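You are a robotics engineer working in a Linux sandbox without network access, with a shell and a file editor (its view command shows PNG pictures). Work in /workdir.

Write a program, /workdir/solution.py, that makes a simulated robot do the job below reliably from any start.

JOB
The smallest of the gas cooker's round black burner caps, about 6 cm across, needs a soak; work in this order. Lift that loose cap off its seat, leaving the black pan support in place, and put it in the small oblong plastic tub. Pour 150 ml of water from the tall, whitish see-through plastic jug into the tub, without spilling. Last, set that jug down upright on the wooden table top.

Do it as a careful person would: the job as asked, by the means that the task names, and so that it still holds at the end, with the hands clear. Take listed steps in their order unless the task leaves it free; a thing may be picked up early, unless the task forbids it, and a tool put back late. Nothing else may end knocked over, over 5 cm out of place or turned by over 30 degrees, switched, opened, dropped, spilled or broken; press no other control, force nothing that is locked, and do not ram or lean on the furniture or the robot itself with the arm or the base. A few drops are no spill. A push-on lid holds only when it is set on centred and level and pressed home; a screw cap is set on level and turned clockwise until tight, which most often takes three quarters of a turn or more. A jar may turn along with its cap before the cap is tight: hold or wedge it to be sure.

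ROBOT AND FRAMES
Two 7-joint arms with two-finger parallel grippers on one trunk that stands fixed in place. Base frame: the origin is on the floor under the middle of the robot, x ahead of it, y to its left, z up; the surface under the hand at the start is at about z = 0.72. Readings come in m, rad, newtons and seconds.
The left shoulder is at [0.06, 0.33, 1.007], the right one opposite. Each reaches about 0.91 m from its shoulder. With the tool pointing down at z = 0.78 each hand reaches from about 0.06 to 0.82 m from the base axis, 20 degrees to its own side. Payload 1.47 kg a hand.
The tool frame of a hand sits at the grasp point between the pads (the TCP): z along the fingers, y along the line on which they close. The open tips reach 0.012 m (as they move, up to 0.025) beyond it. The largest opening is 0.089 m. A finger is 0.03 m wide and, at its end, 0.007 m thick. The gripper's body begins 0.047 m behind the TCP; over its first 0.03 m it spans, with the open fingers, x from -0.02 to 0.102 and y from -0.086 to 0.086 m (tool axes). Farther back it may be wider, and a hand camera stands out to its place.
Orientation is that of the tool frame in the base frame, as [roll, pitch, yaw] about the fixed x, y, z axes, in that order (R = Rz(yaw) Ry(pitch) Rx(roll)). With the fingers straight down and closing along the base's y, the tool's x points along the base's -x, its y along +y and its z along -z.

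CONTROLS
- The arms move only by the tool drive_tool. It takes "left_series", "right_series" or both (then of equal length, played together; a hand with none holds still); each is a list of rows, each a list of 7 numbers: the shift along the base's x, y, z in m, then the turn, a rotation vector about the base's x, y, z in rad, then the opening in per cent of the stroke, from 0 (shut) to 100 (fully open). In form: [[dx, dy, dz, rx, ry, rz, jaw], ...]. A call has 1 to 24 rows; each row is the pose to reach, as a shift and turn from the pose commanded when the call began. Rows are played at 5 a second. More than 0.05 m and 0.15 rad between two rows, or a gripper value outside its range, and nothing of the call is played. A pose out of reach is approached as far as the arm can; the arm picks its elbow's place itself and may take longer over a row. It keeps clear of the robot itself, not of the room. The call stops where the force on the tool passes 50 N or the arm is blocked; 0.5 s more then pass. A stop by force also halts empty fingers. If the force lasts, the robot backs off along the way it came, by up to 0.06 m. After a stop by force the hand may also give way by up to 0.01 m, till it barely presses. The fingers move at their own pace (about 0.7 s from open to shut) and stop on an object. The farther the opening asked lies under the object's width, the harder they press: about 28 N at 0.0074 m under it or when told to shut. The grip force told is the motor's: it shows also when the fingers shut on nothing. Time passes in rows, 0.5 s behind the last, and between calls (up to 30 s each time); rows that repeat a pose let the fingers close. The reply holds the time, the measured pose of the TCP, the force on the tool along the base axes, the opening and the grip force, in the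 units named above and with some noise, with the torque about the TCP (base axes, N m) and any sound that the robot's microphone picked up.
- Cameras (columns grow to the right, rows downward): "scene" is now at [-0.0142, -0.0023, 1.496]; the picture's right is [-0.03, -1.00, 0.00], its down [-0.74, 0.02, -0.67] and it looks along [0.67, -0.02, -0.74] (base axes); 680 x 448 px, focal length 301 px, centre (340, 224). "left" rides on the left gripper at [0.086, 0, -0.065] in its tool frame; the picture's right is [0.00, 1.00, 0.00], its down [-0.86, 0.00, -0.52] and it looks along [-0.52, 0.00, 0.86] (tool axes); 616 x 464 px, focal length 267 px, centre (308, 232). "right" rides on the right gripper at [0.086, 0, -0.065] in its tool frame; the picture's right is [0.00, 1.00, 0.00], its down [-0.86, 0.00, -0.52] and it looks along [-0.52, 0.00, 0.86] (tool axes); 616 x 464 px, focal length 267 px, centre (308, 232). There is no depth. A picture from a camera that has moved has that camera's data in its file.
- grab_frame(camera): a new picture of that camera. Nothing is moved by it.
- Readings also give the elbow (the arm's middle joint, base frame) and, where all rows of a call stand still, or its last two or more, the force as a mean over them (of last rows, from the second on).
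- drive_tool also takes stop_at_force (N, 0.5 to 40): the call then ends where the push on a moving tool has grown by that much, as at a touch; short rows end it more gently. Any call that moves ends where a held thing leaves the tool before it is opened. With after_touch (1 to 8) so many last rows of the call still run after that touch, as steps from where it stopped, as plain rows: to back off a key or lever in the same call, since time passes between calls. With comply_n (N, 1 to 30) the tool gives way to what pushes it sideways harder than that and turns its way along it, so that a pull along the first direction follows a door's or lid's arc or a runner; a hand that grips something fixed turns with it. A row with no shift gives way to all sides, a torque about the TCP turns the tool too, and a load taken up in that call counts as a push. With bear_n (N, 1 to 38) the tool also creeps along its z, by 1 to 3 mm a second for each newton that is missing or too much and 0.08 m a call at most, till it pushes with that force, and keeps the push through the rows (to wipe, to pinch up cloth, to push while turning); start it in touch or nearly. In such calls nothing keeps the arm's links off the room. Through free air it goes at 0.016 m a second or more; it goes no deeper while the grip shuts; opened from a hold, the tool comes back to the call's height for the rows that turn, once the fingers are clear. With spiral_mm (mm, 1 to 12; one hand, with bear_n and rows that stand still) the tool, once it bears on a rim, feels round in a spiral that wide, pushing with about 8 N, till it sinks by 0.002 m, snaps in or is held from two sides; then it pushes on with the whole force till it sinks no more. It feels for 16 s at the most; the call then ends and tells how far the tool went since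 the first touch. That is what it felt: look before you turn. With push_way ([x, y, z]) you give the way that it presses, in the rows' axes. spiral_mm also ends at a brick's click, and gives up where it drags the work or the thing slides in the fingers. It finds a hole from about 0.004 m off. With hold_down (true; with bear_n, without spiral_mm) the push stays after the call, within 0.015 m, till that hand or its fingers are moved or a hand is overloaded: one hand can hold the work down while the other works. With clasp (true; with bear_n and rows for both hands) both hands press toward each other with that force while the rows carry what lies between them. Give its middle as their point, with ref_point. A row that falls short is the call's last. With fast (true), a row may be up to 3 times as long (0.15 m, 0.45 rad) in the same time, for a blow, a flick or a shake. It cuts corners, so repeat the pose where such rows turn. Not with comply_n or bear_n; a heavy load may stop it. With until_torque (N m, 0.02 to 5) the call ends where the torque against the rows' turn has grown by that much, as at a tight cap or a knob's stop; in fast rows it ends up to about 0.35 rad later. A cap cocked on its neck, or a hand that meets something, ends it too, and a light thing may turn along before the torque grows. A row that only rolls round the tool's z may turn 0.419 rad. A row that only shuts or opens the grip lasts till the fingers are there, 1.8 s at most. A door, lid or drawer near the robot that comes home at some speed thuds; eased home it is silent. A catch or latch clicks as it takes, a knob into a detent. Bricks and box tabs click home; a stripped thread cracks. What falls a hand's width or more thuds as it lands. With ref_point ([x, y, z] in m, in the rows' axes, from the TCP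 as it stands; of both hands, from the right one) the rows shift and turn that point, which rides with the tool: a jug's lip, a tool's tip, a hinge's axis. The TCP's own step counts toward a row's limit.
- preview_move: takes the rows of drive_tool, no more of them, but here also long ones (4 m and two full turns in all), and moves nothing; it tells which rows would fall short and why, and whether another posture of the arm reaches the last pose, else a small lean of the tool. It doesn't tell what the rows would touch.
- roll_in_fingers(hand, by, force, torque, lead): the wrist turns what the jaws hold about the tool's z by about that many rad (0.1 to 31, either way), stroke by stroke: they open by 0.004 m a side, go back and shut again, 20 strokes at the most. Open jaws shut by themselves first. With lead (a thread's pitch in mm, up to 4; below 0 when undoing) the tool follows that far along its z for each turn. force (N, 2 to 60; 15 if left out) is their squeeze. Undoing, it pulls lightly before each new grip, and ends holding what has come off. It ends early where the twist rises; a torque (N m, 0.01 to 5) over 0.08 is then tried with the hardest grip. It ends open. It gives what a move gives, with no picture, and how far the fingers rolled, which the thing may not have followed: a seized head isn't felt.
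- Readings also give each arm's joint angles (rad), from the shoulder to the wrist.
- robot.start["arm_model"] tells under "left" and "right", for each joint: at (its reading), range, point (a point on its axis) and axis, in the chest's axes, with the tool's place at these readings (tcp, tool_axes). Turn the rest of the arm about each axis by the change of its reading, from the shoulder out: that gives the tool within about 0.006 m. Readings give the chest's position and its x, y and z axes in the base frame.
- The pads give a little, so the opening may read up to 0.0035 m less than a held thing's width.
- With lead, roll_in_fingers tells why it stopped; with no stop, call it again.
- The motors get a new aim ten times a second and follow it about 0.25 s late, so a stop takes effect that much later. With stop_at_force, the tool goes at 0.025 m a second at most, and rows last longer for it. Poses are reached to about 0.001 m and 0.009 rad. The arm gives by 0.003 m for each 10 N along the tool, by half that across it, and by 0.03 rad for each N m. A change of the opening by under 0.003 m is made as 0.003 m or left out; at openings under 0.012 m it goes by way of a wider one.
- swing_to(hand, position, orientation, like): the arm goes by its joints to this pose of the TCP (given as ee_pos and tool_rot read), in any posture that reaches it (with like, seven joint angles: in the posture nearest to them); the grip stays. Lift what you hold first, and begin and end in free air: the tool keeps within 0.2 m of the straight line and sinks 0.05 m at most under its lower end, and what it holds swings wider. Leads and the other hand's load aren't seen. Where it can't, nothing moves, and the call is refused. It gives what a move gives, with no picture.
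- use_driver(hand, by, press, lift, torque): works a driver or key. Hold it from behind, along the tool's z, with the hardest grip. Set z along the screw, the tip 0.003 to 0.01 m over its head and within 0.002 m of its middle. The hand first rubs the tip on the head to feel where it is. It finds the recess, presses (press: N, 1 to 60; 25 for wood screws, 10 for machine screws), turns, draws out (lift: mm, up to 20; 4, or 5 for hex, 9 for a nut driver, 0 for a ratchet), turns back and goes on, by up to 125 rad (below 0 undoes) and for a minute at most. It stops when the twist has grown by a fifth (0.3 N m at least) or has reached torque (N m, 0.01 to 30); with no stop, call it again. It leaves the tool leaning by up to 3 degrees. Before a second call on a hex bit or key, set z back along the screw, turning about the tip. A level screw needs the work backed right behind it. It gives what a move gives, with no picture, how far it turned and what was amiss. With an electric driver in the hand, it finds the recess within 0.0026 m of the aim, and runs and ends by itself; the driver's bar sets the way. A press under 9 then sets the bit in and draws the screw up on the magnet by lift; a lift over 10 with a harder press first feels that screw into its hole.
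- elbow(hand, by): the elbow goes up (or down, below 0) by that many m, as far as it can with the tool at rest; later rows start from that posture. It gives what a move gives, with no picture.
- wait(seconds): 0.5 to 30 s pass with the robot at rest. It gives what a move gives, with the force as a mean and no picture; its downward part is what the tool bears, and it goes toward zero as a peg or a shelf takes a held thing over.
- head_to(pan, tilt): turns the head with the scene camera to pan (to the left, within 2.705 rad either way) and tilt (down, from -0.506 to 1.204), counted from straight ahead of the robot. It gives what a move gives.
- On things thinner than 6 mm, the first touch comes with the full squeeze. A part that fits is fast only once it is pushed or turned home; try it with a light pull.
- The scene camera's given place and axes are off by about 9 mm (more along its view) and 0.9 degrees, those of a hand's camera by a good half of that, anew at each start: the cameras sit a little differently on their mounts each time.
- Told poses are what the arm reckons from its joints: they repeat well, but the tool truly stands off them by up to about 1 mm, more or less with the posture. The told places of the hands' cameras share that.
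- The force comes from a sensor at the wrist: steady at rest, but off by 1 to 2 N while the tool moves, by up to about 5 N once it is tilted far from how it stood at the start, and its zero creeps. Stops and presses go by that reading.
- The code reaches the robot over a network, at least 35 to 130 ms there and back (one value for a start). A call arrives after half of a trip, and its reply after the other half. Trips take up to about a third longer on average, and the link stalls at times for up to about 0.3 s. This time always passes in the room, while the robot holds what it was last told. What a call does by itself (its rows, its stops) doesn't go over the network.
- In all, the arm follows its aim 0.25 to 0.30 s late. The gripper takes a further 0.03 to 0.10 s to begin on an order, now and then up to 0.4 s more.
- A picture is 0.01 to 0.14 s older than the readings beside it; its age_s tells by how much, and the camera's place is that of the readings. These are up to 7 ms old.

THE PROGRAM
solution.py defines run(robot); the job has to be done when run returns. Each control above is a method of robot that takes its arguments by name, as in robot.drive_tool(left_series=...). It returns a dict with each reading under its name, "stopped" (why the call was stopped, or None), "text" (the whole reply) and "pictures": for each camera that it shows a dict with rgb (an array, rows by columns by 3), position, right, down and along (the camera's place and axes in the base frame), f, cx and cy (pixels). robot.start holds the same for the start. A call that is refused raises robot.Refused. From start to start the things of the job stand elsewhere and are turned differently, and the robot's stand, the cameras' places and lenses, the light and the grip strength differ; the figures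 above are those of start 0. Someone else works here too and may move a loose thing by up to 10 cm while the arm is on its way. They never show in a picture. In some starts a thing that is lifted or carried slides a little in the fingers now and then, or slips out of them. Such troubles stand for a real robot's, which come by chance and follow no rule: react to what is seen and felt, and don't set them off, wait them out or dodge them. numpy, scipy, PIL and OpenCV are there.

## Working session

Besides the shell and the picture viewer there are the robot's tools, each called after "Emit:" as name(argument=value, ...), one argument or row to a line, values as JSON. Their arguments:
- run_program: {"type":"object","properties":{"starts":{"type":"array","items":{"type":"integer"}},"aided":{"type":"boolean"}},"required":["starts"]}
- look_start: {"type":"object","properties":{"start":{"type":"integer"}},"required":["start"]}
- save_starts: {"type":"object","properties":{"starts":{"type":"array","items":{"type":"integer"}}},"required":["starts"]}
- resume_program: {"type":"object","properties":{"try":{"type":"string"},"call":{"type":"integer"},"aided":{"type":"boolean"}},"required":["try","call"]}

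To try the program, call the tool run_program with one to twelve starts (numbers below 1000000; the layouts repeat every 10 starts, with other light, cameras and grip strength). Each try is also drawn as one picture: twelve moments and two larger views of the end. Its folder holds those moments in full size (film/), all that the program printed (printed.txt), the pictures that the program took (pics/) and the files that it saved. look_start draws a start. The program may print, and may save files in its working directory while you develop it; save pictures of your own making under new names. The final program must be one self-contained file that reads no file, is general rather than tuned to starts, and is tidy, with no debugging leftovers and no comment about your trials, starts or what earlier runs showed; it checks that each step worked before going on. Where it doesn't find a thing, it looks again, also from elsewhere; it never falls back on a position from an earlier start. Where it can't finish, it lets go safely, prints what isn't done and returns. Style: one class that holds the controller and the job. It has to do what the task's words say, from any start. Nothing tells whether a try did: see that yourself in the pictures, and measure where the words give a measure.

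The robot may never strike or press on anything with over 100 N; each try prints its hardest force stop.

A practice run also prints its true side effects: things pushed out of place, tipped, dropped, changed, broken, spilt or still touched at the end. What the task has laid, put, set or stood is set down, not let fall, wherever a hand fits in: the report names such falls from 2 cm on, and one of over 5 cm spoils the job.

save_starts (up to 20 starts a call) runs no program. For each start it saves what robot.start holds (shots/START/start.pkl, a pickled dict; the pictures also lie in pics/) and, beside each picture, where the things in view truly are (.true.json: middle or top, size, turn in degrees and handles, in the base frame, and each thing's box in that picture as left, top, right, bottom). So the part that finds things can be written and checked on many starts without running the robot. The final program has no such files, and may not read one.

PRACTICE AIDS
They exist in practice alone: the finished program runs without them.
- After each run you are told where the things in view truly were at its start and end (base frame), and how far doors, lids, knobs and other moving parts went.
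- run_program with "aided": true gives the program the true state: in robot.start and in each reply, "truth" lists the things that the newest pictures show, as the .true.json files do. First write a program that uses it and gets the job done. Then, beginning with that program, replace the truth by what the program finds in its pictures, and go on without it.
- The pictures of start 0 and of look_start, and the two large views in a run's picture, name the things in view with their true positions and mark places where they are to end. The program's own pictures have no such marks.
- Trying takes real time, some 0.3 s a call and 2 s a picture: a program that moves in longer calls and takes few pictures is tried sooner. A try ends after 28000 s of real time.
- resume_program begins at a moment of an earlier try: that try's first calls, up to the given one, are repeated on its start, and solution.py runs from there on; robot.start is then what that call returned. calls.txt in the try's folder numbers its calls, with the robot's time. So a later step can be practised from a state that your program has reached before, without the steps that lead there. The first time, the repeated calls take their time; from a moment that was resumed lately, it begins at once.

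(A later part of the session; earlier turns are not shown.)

View /workdir/dev/c.png

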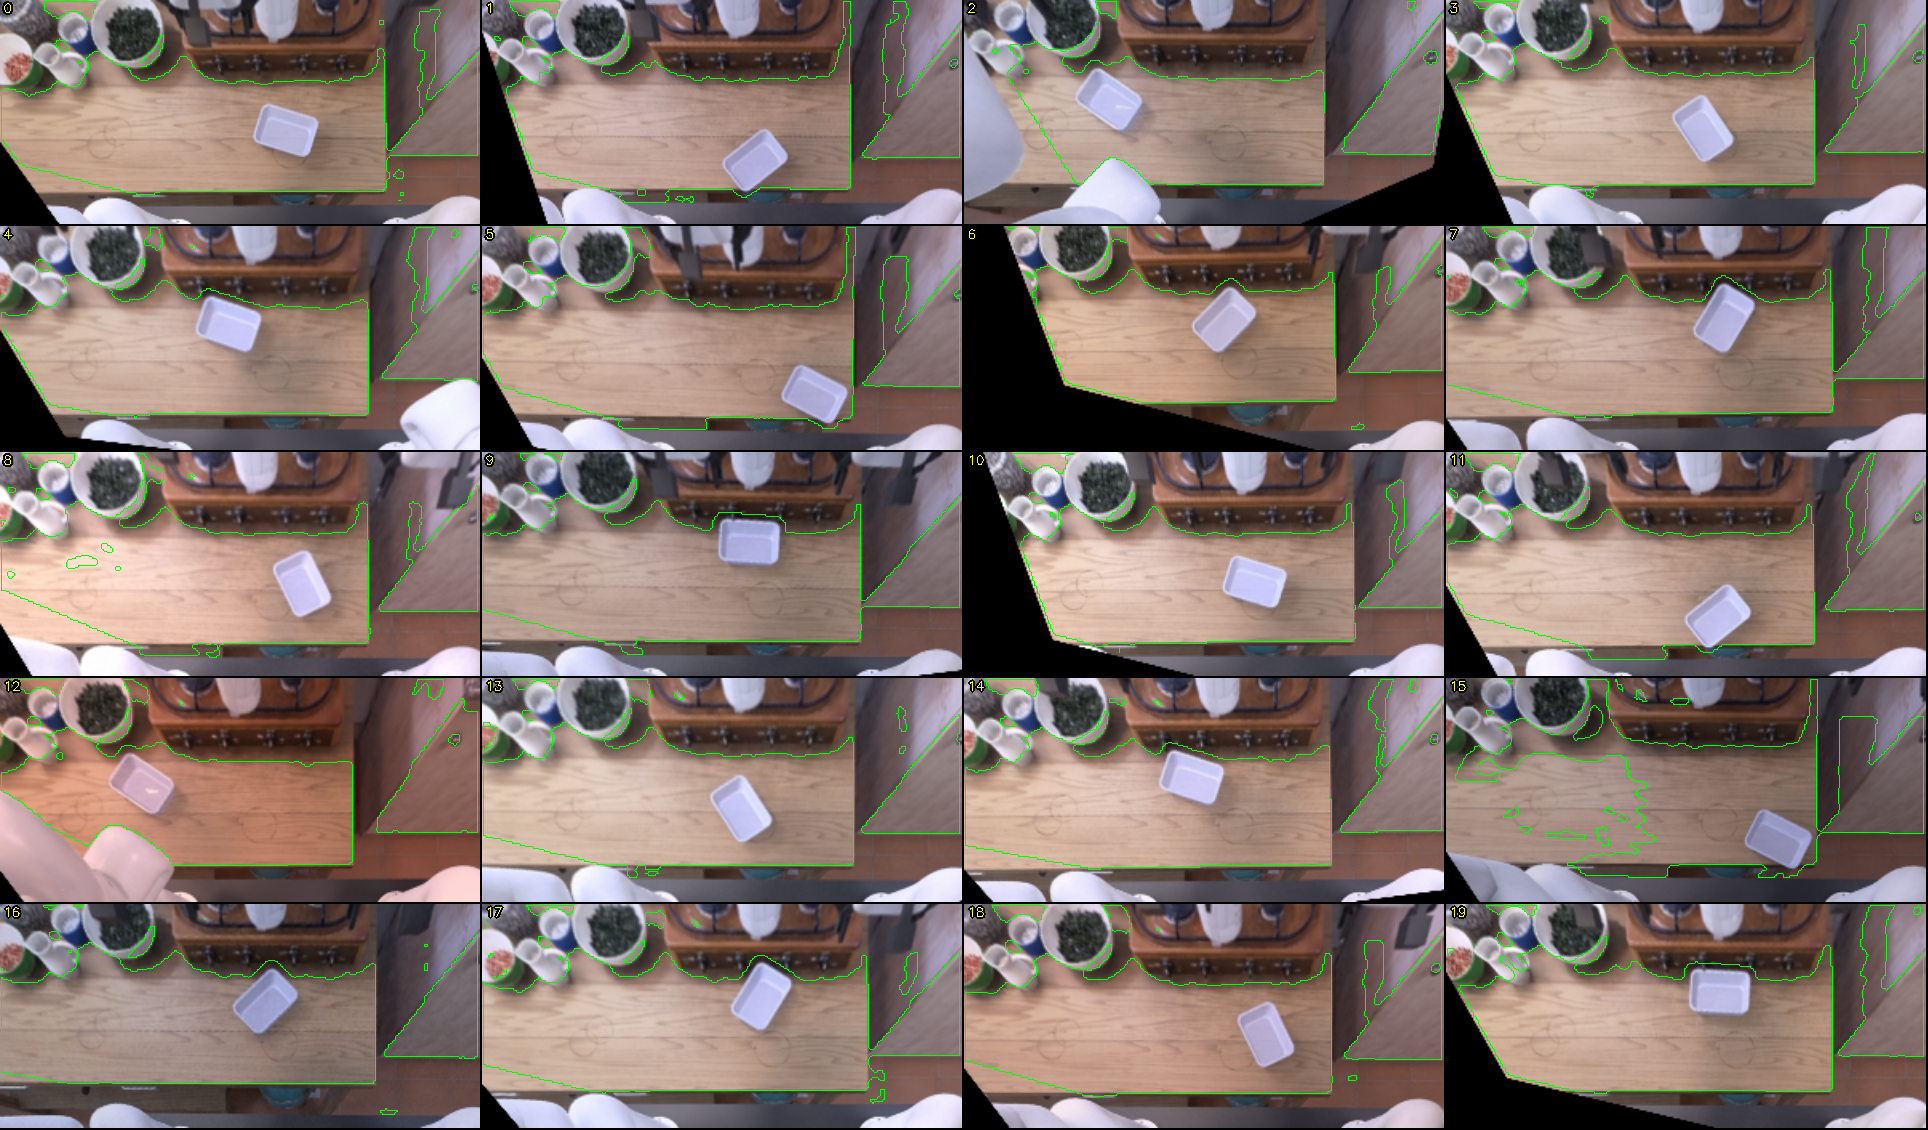

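```bash
cd /workdir; ls; ls dev; wc -l dev/core.py; sed -n 1,330p dev/core.py
```

```text
dev
pics
runs
shots
solution.py
start0
all0
bun.py
c.png
c2.png
cal0.json
cal_002_start0.json
core.py
crop.py
dv.py
e1.py
e2.py
e3.py
enh.py
feas.py
feas2.py
jugfit.py
kin.py
lib.py
m.png
m0.png
m1.png
m2.png
models.py
mont.py
p.png
plot1.py
plt.py
rel.py
sfm.py
summ.py
t_cap.py
t_fing.py
t_fing2.py
t_fing3.py
t_flow.py
t_flow2.py
t_jug.py
t_lev.py
t_lev2.py
t_off.py
t_tub.py
vis.py
987 dev/core.py
"""Puts the cooker's smallest burner cap in the tub, pours 150 ml on it and stands the jug on the table.

Things are located by fitting their known shapes to the edges in the pictures. The water is measured
by its line inside the jug, before and after each pour; the wrist's force sensor is the cross-check.
Lengths are in m, angles in rad, volumes in ml, and poses are 4 x 4 matrices in the base frame.
"""
import cv2
import numpy as np
from scipy.spatial.transform import Rotation

UP = np.array([0.0, 0.0, 1.0])


# ---------------------------------------------------------------------------------------- geometry

def unit(v):
    return np.asarray(v, float) / np.linalg.norm(v)


def wrap(angle, period=2 * np.pi):
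    return (angle + period / 2) % period - period / 2


def turn(vector):
    return Rotation.from_rotvec(np.array(vector, float)).as_matrix()


def turn_of(axes):
    return Rotation.from_matrix(axes).as_rotvec()


def pose(place=(0, 0, 0), axes=np.eye(3)):
    m = np.eye(4)
    m[:3, :3], m[:3, 3] = axes, place
    return m


def upright(place, yaw=0.0, tilt=0.0):
    """The pose of a thing that faces along yaw and is tipped forward by tilt."""
    return pose(place, turn([0, 0, yaw]) @ turn([0, tilt, 0]))


def yaw_of(m):
    return float(np.arctan2(-m[0, 1], m[1, 1]))


def tilt_of(m):
    return float(np.arctan2(-m[2, 0], m[2, 2]))


def raised(m, by):
    return pose(by * UP) @ m


def at_height(m, z):
    return raised(m, z - m[2, 3])


def apart(a, b):
    """The level distance between two poses."""
    return float(np.linalg.norm(a[:2, 3] - b[:2, 3]))


def moved(m, points):
    return np.asarray(points, float) @ m[:3, :3].T + m[:3, 3]


def between(a, b, step, angle):
    """Poses that lead from a to b in steps no longer than those given."""
    shift, spin = b[:3, 3] - a[:3, 3], turn_of(b[:3, :3] @ a[:3, :3].T)
    n = int(max(np.linalg.norm(shift) / step, np.linalg.norm(spin) / angle)) + 1
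    return [pose(a[:3, 3] + shift * k / n, turn(spin * k / n) @ a[:3, :3]) for k in range(1, n + 1)]


def ring(radius, z, n=48):
    a = np.linspace(0, 2 * np.pi, n, endpoint=False)
    return np.c_[radius * np.cos(a), radius * np.sin(a), np.full(n, z)]


def box(xs, ys, zs):
    return np.stack(np.meshgrid(xs, ys, zs, indexing="ij"), -1).reshape(-1, 3).astype(float)


def grid(reach, step):
    return box(*(np.arange(-round(r / step), round(r / step) + 1) * step for r in reach))


def oblong(half_x, half_y, corner, z):
    arc = ring(corner, z, 24)
    return arc + np.sign(arc + [1e-9, 1e-9, 0]) * [half_x - corner, half_y - corner, 0]


# ------------------------------------------------------------------------------------------ shapes
# A shape is a list of convex parts, the colour channel in which it stands out, and whether it is
# lighter (1) or darker (-1) than its surroundings. Its origin is the middle of its underside.

def jug_radius(z):
    return 0.05255 + 0.0436 * z


def jug_parts():
    """Body, spout (along x) and the handle, which is open at its lower end."""
    body = np.vstack([ring(0.0495, 0.002, 72)] + [ring(jug_radius(z), z, 72) for z in (0.006, 0.212)])
    spout = np.vstack([box([0.081], [-0.002, 0.002], [0.212]), box([0.046], [-0.041, 0.041], [0.212]),
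                       [[0.0605, 0, 0.186]]])
    outer = [(-0.1049, 0.0528), (-0.1087, 0.168), (-0.1067, 0.1785), (-0.101, 0.187), (-0.0925, 0.1925),
             (-0.0824, 0.1948), (-0.058, 0.1948)]
    inner = [(-0.0945, 0.0528), (-0.0982, 0.168), (-0.097, 0.174), (-0.0935, 0.1795), (-0.0885, 0.183),
             (-0.0824, 0.1845), (-0.058, 0.1845)]
    cuts = [np.vstack([box([x], [-0.00875, 0.00875], [z]) for x, z in pair]) for pair in zip(outer, inner)]
    return [body, spout] + [np.vstack(pair) for pair in zip(cuts, cuts[1:])]


def finger_advance(opening):
    """How much farther the fingers reach than when they are wide open."""
    return float(np.sqrt(0.055 ** 2 - (opening / 2 - 0.009) ** 2) - 0.042)


def finger_boxes(opening, sizes):
    """Boxes on both fingers in the tool frame, each given by half width, span from the pad, span in z."""
    return [box([-x, x], side * (opening / 2 + np.array(ys)), np.array(zs) + finger_advance(opening))
            for side in (-1, 1) for x, ys, zs in sizes]


FINGER = [(0.01355, (0, 0.0009), (-0.026, 0.0115)), (0.016, (0.0009, 0.00715), (-0.028, 0.0108)),
          (0.00765, (0.0009, 0.0143), (-0.028, 0.0018))]
FINGER_WITH_LINKS = [(0.0175, (-0.001, 0.0105), (-0.05, 0.0135)), (0.017, (0, 0.019), (-0.06, -0.025)),
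                     (0.013, (0.005, 0.058), (-0.07, -0.046))]
HAND_OUTLINE = np.vstack([oblong(0.04, 0.086, 0.02, 0), box([0.07, 0.105], [-0.025, 0.025], [0])])

CAP_RADIUS, TUB_HEIGHT = 0.0322, 0.042
CAP = dict(parts=[np.vstack([ring(CAP_RADIUS, 0.002), ring(CAP_RADIUS - 0.001, 0.008), ring(0.017, 0.011)])],
           channel="red", polarity=-1)
TUB = dict(parts=[np.vstack([oblong(0.0606, 0.088, 0.0236, TUB_HEIGHT), oblong(0.0606, 0.088, 0.0236, 0.040),
                             oblong(0.045, 0.071, 0.0166, 0.001)])], channel="blue", polarity=1)
JUG = dict(parts=jug_parts(), channel="blue", polarity=1)
JUG_BODY = dict(JUG, parts=JUG["parts"][:1])
JUG_SKIN = np.vstack([ring(jug_radius(z), z, 24) for z in np.linspace(0, 0.212, 22)] + JUG["parts"][1:])
JUG_LIP = np.array([0.081, 0.0, 0.212])
JUG_CREST = (0.0578, 0.190)         # x and z of the ridge that the water crosses into the spout
HANDLE_GRIP = pose([-0.102, 0.008, 0.153], np.array([[0, -1, 0], [0, 0, -1], [1, 0, 0]]))


def water(tilt, x, z):
    """What the tipped jug holds when the surface passes through its point (x, 0, z)."""
    layers = np.arange(0.0031, 0.212, 0.0002)
    radius = jug_radius(layers) - 0.002
    edge = np.clip((x + (layers - z) / np.tan(max(tilt, 0.005))) / radius, -1, 1)
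    return float((radius ** 2 * (np.arccos(edge) - edge * np.sqrt(1 - edge ** 2))).sum() * 0.0002 * 1e6)


TILTS = np.radians(np.arange(5.0, 90.0, 0.5))
CAPACITIES = np.array([water(tilt, *JUG_CREST) for tilt in TILTS])


def capacity(tilt):
    return float(np.interp(tilt, TILTS, CAPACITIES))


def brim_tilt(volume):
    """The tilt at which this much water is about to run out."""
    return float(np.interp(-volume, -CAPACITIES, TILTS))


# ------------------------------------------------------------------------------------------ vision

def project(view, points):
    q = (np.asarray(points, float) - view["pose"][:3, 3]) @ view["pose"][:3, :3]
    return q[..., :2] / np.maximum(q[..., 2:], 1e-3) * view["f"] + view["centre"]


def sample(image, uv):
    """The picture at the pixels uv, an array of rows by columns by 2; zero outside it."""
    return cv2.remap(image, np.clip(uv, -9, 9999).astype(np.float32), None, cv2.INTER_LINEAR)


def paint(view, image, points, value):
    hull = cv2.convexHull(np.clip(project(view, points), -5000, 5000).astype(np.int32))
    cv2.fillConvexPoly(image, hull, value)


def outline(view, shape, at, spacing):
    """Points on the silhouette of a shape, in its own frame, and their outward normals in the picture."""
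    hulls = []
    for part in shape["parts"]:
        uv = project(view, moved(at, part))
        order = cv2.convexHull(uv.astype(np.float32), returnPoints=False)[:, 0]
        hulls.append((part[order], uv[order], np.roll(uv[order], -1, 0) - uv[order]))
    points, normals = [], []
    for k, (corners, _, sides) in enumerate(hulls):
        length = np.linalg.norm(sides, axis=1) + 1e-9
        ends = np.cumsum(length)
        along = np.linspace(0, ends[-1], int(min(ends[-1] / spacing, 1200)) + 4, endpoint=False)
        i = np.searchsorted(ends, along, side="right")
        share = ((along - ends[i]) / length[i] + 1)[:, None]
        p = corners[i] * (1 - share) + corners[(i + 1) % len(corners)] * share
        n = sides[i, ::-1] * [1, -1] / length[i, None]
        beyond = project(view, moved(at, p)) + n
        bare = np.ones(len(p), bool)
        for _, uv, edges in hulls[:k] + hulls[k + 1:]:
            out = edges[:, ::-1] * [1, -1]
            bare &= (beyond @ out.T > (uv * out).sum(1)).any(1)
        points.append(p[bare])
        normals.append(n[bare])
    return np.vstack(points), np.vstack(normals)


def contrast(view, shape, at, shifts, gap):
    """For each shift of a shape: how well its outline parts light from dark, from -1 to 1."""
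    pixels = max(1.5, gap * view["f"] / np.linalg.norm(at[:3, 3] - view["pose"][:3, 3]))
    p, n = outline(view, shape, at, 1.5 * pixels)
    uv = project(view, moved(at, p) + shifts[:, None])
    image = view[shape["channel"]]
    step = (sample(image, uv - pixels * n) - sample(image, uv + pixels * n)) * shape["polarity"]
    return (np.clip(step / 40, -1, 1) * sample(view["clear"], uv)).mean(1)


def search(views, shape, guesses, reach, step):
    """The pose with the best contrast on a grid round the guesses, and that contrast."""
    for shifts, gap in ((grid(reach, step), 0.7 * step), (grid(np.minimum(reach, step), step / 3), 0.35 * step)):
        scores = np.array([sum(contrast(view, shape, at, shifts, gap) for view in views) for at in guesses])
        i, k = np.unravel_index(scores.argmax(), scores.shape)
        guesses = [pose(shifts[k]) @ guesses[i]]
    return guesses[0], float(scores.max()) / len(views)


def find_edges(image, uv, normals, reach, polarity):
    """The offset along each normal to the best edge within reach, and that edge's strength."""
    steps = np.arange(-reach - 1.0, reach + 1.01, 0.5)
    line = uv[:, None] + steps[:, None] * normals[:, None]
    tangent = (normals[:, ::-1] * [1, -1])[:, None]
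    profile = sum(sample(image, line + k * tangent) for k in (-1.5, 0, 1.5)) / 3
    slope = (profile[:, :-2] - profile[:, 2:]) * polarity
    peak = (slope[:, 1:-1] >= slope[:, :-2]) & (slope[:, 1:-1] >= slope[:, 2:])
    merit = np.sqrt(np.maximum(slope[:, 1:-1], 0)) * peak * np.exp(-0.5 * (steps[2:-2] / reach) ** 2)
    k = merit.argmax(1) + 1
    a, b, c = (slope[np.arange(len(uv)), k + d] for d in (-1, 0, 1))
    fine = np.clip(0.5 * (a - c) / np.minimum(a - 2 * b + c, -1e-6), -0.5, 0.5)
    return steps[k + 1] + 0.5 * fine, np.where(merit.max(1) > 0, b, 0)


def fit(views, shape, guess, spread, pivot=(0, 0, 0), reach=8.0):
    """Moves a shape until its outline lies on edges. Gives its pose and the share that does.

    spread tells how far the guess may be off, along and about the shape's axes through the pivot.
    """
    def placed(x):
        axes = turn(x[3:] * spread[3:])
        return guess @ pose(x[:3] * spread[:3] + pivot - axes @ pivot, axes)

    x = np.zeros(6)
    for pixels in np.maximum(np.round(np.geomspace(reach, 1.5, 8)), 2):
        at, nudged = placed(x), [placed(x + 0.01 * e) for e in np.eye(6)]
        found = []
        for view in views:
            p, n = outline(view, shape, at, 3.0)
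            uv = project(view, moved(at, p))
            seen = sample(view["clear"], uv[None])[0] > 0.99
            if seen.sum() > 10:
                p, n, uv = p[seen], n[seen], uv[seen]
                rates = [((project(view, moved(m, p)) - uv) * n).sum(1) * 100 for m in nudged]
                found.append(np.c_[(*find_edges(view[shape["channel"]], uv, n, pixels, shape["polarity"]), *rates)])
        if not found:
            return guess, 0.0
        found = np.vstack(found)
        offset, strength, rate = found[:, 0], found[:, 1], found[:, 2:]
        trust = np.clip((strength - 1.5) / 6, 0, 1) / (0.5 * pixels) ** 2
        step = np.zeros(6)
        for scale in (1.0, 0.6, 0.4, 0.3, 0.3):
            weight = trust / (1 + ((offset - rate @ step) / (scale * pixels)) ** 2) ** 2
            step = np.linalg.solve(rate.T @ (rate * weight[:, None]) + np.eye(6), rate.T @ (weight * offset) - x)
        x += step
    return placed(x), float(((np.abs(offset - rate @ step) < 1.0) & (strength > 3)).mean())


def water_line(view, jug, lowest, highest):
    """The height on the jug's axis of the thin dark line where the water meets the far wall, or None."""
    levels = np.arange(0.004, 0.17, 0.0002)[:, None]
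    away = (jug[:3, 3] - view["pose"][:3, 3]) @ jug[:3, :3]
    angles = np.arctan2(away[1], away[0]) + np.linspace(-0.9, 0.9, 61)
    cos, sin, up = np.cos(angles), np.sin(angles), jug[2, :3]
    z = levels - (jug_radius(levels) - 0.0043) * (up[0] * cos + up[1] * sin) / up[2]
    radius = jug_radius(z) - 0.0043
    uv = project(view, moved(jug, np.stack([radius * cos, radius * sin, z], -1)))
    strip = sample(view["red"], uv)
    clear = cv2.erode(sample(view["clear"], uv), np.ones((31, 1), np.uint8)) > 0.99
    dip = cv2.GaussianBlur(strip, (1, 41), 8) - cv2.GaussianBlur(strip, (1, 11), 2)
    score = (np.clip(dip, -1, 5) * clear).sum(1) / np.maximum(clear.sum(1), 20)
    k = np.argmax(score * (levels[:, 0] > lowest) * (levels[:, 0] < highest))
    return float(levels[k, 0]) if score[k] > 0.6 else None


def prong_yaw(view, cap):
    """The direction, within an eighth of a turn, of the pan support's four prongs round a burner."""
    rings = np.stack([ring(r, 0.003, 120) for r in np.linspace(0.052, 0.072, 5)]) + cap[:3, 3]
    uv = project(view, rings)
    red = sample(view["red"], uv)
    dark = np.maximum(1 - red / (np.median(red) + 1), 0) * sample(view["clear"], uv)
    return float(np.angle((dark * np.exp(4j * np.linspace(0, 2 * np.pi, 120, endpoint=False))).sum()) / 4)


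# ----------------------------------------------------------------------------------------- the job

TABLE = 0.72                        # nominal heights, from which the searches set out
SEAT, PAN_SUPPORT, HOB = TABLE + 0.105, TABLE + 0.111, TABLE + 0.08
WORKTOP = np.array([0.5, 0.15, 0.0])
CELL = 0.005
CELLS = box(np.arange(0.1, 0.8, CELL), np.arange(-0.6, 0.9, CELL), [TABLE]).reshape(140, 300, 3)

SHOULDER = {"left": np.array([0.06, 0.33, 1.007]), "right": np.array([0.06, -0.33, 1.007])}
REACH_DOWN = 0.705                  # from the shoulder, with the tool pointing straight down
FINGERS_DOWN = np.diag([1.0, -1.0, -1.0])
PARK = {"left": upright([0.46, 0.50, 0.87], 0.2, 0.15) @ HANDLE_GRIP,
        "right": pose([0.36, -0.36, 1.03], turn([0, 0, -np.pi / 2]) @ FINGERS_DOWN)}
OPEN, ROUND_CAP, OFF_CAP, ROUND_HANDLE, SHUT = 100.0, 92.0, 85.0, 35.0, 0.0
STROKE = 0.0889

WANTED = 150.0
REST_TILT = np.radians(12.0)        # the jug is carried and read at this tilt
FLOW_TIME = 2.7                     # s in which the water above the crest falls to 1 / e
ML_PER_NEWTON = 1000 / 9.81


class CapSoaker:
    """The controller and the job."""

    def __init__(self, robot):
        self.robot = robot
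        self.state = robot.start
        self.troubles = (RuntimeError, robot.Refused)
```

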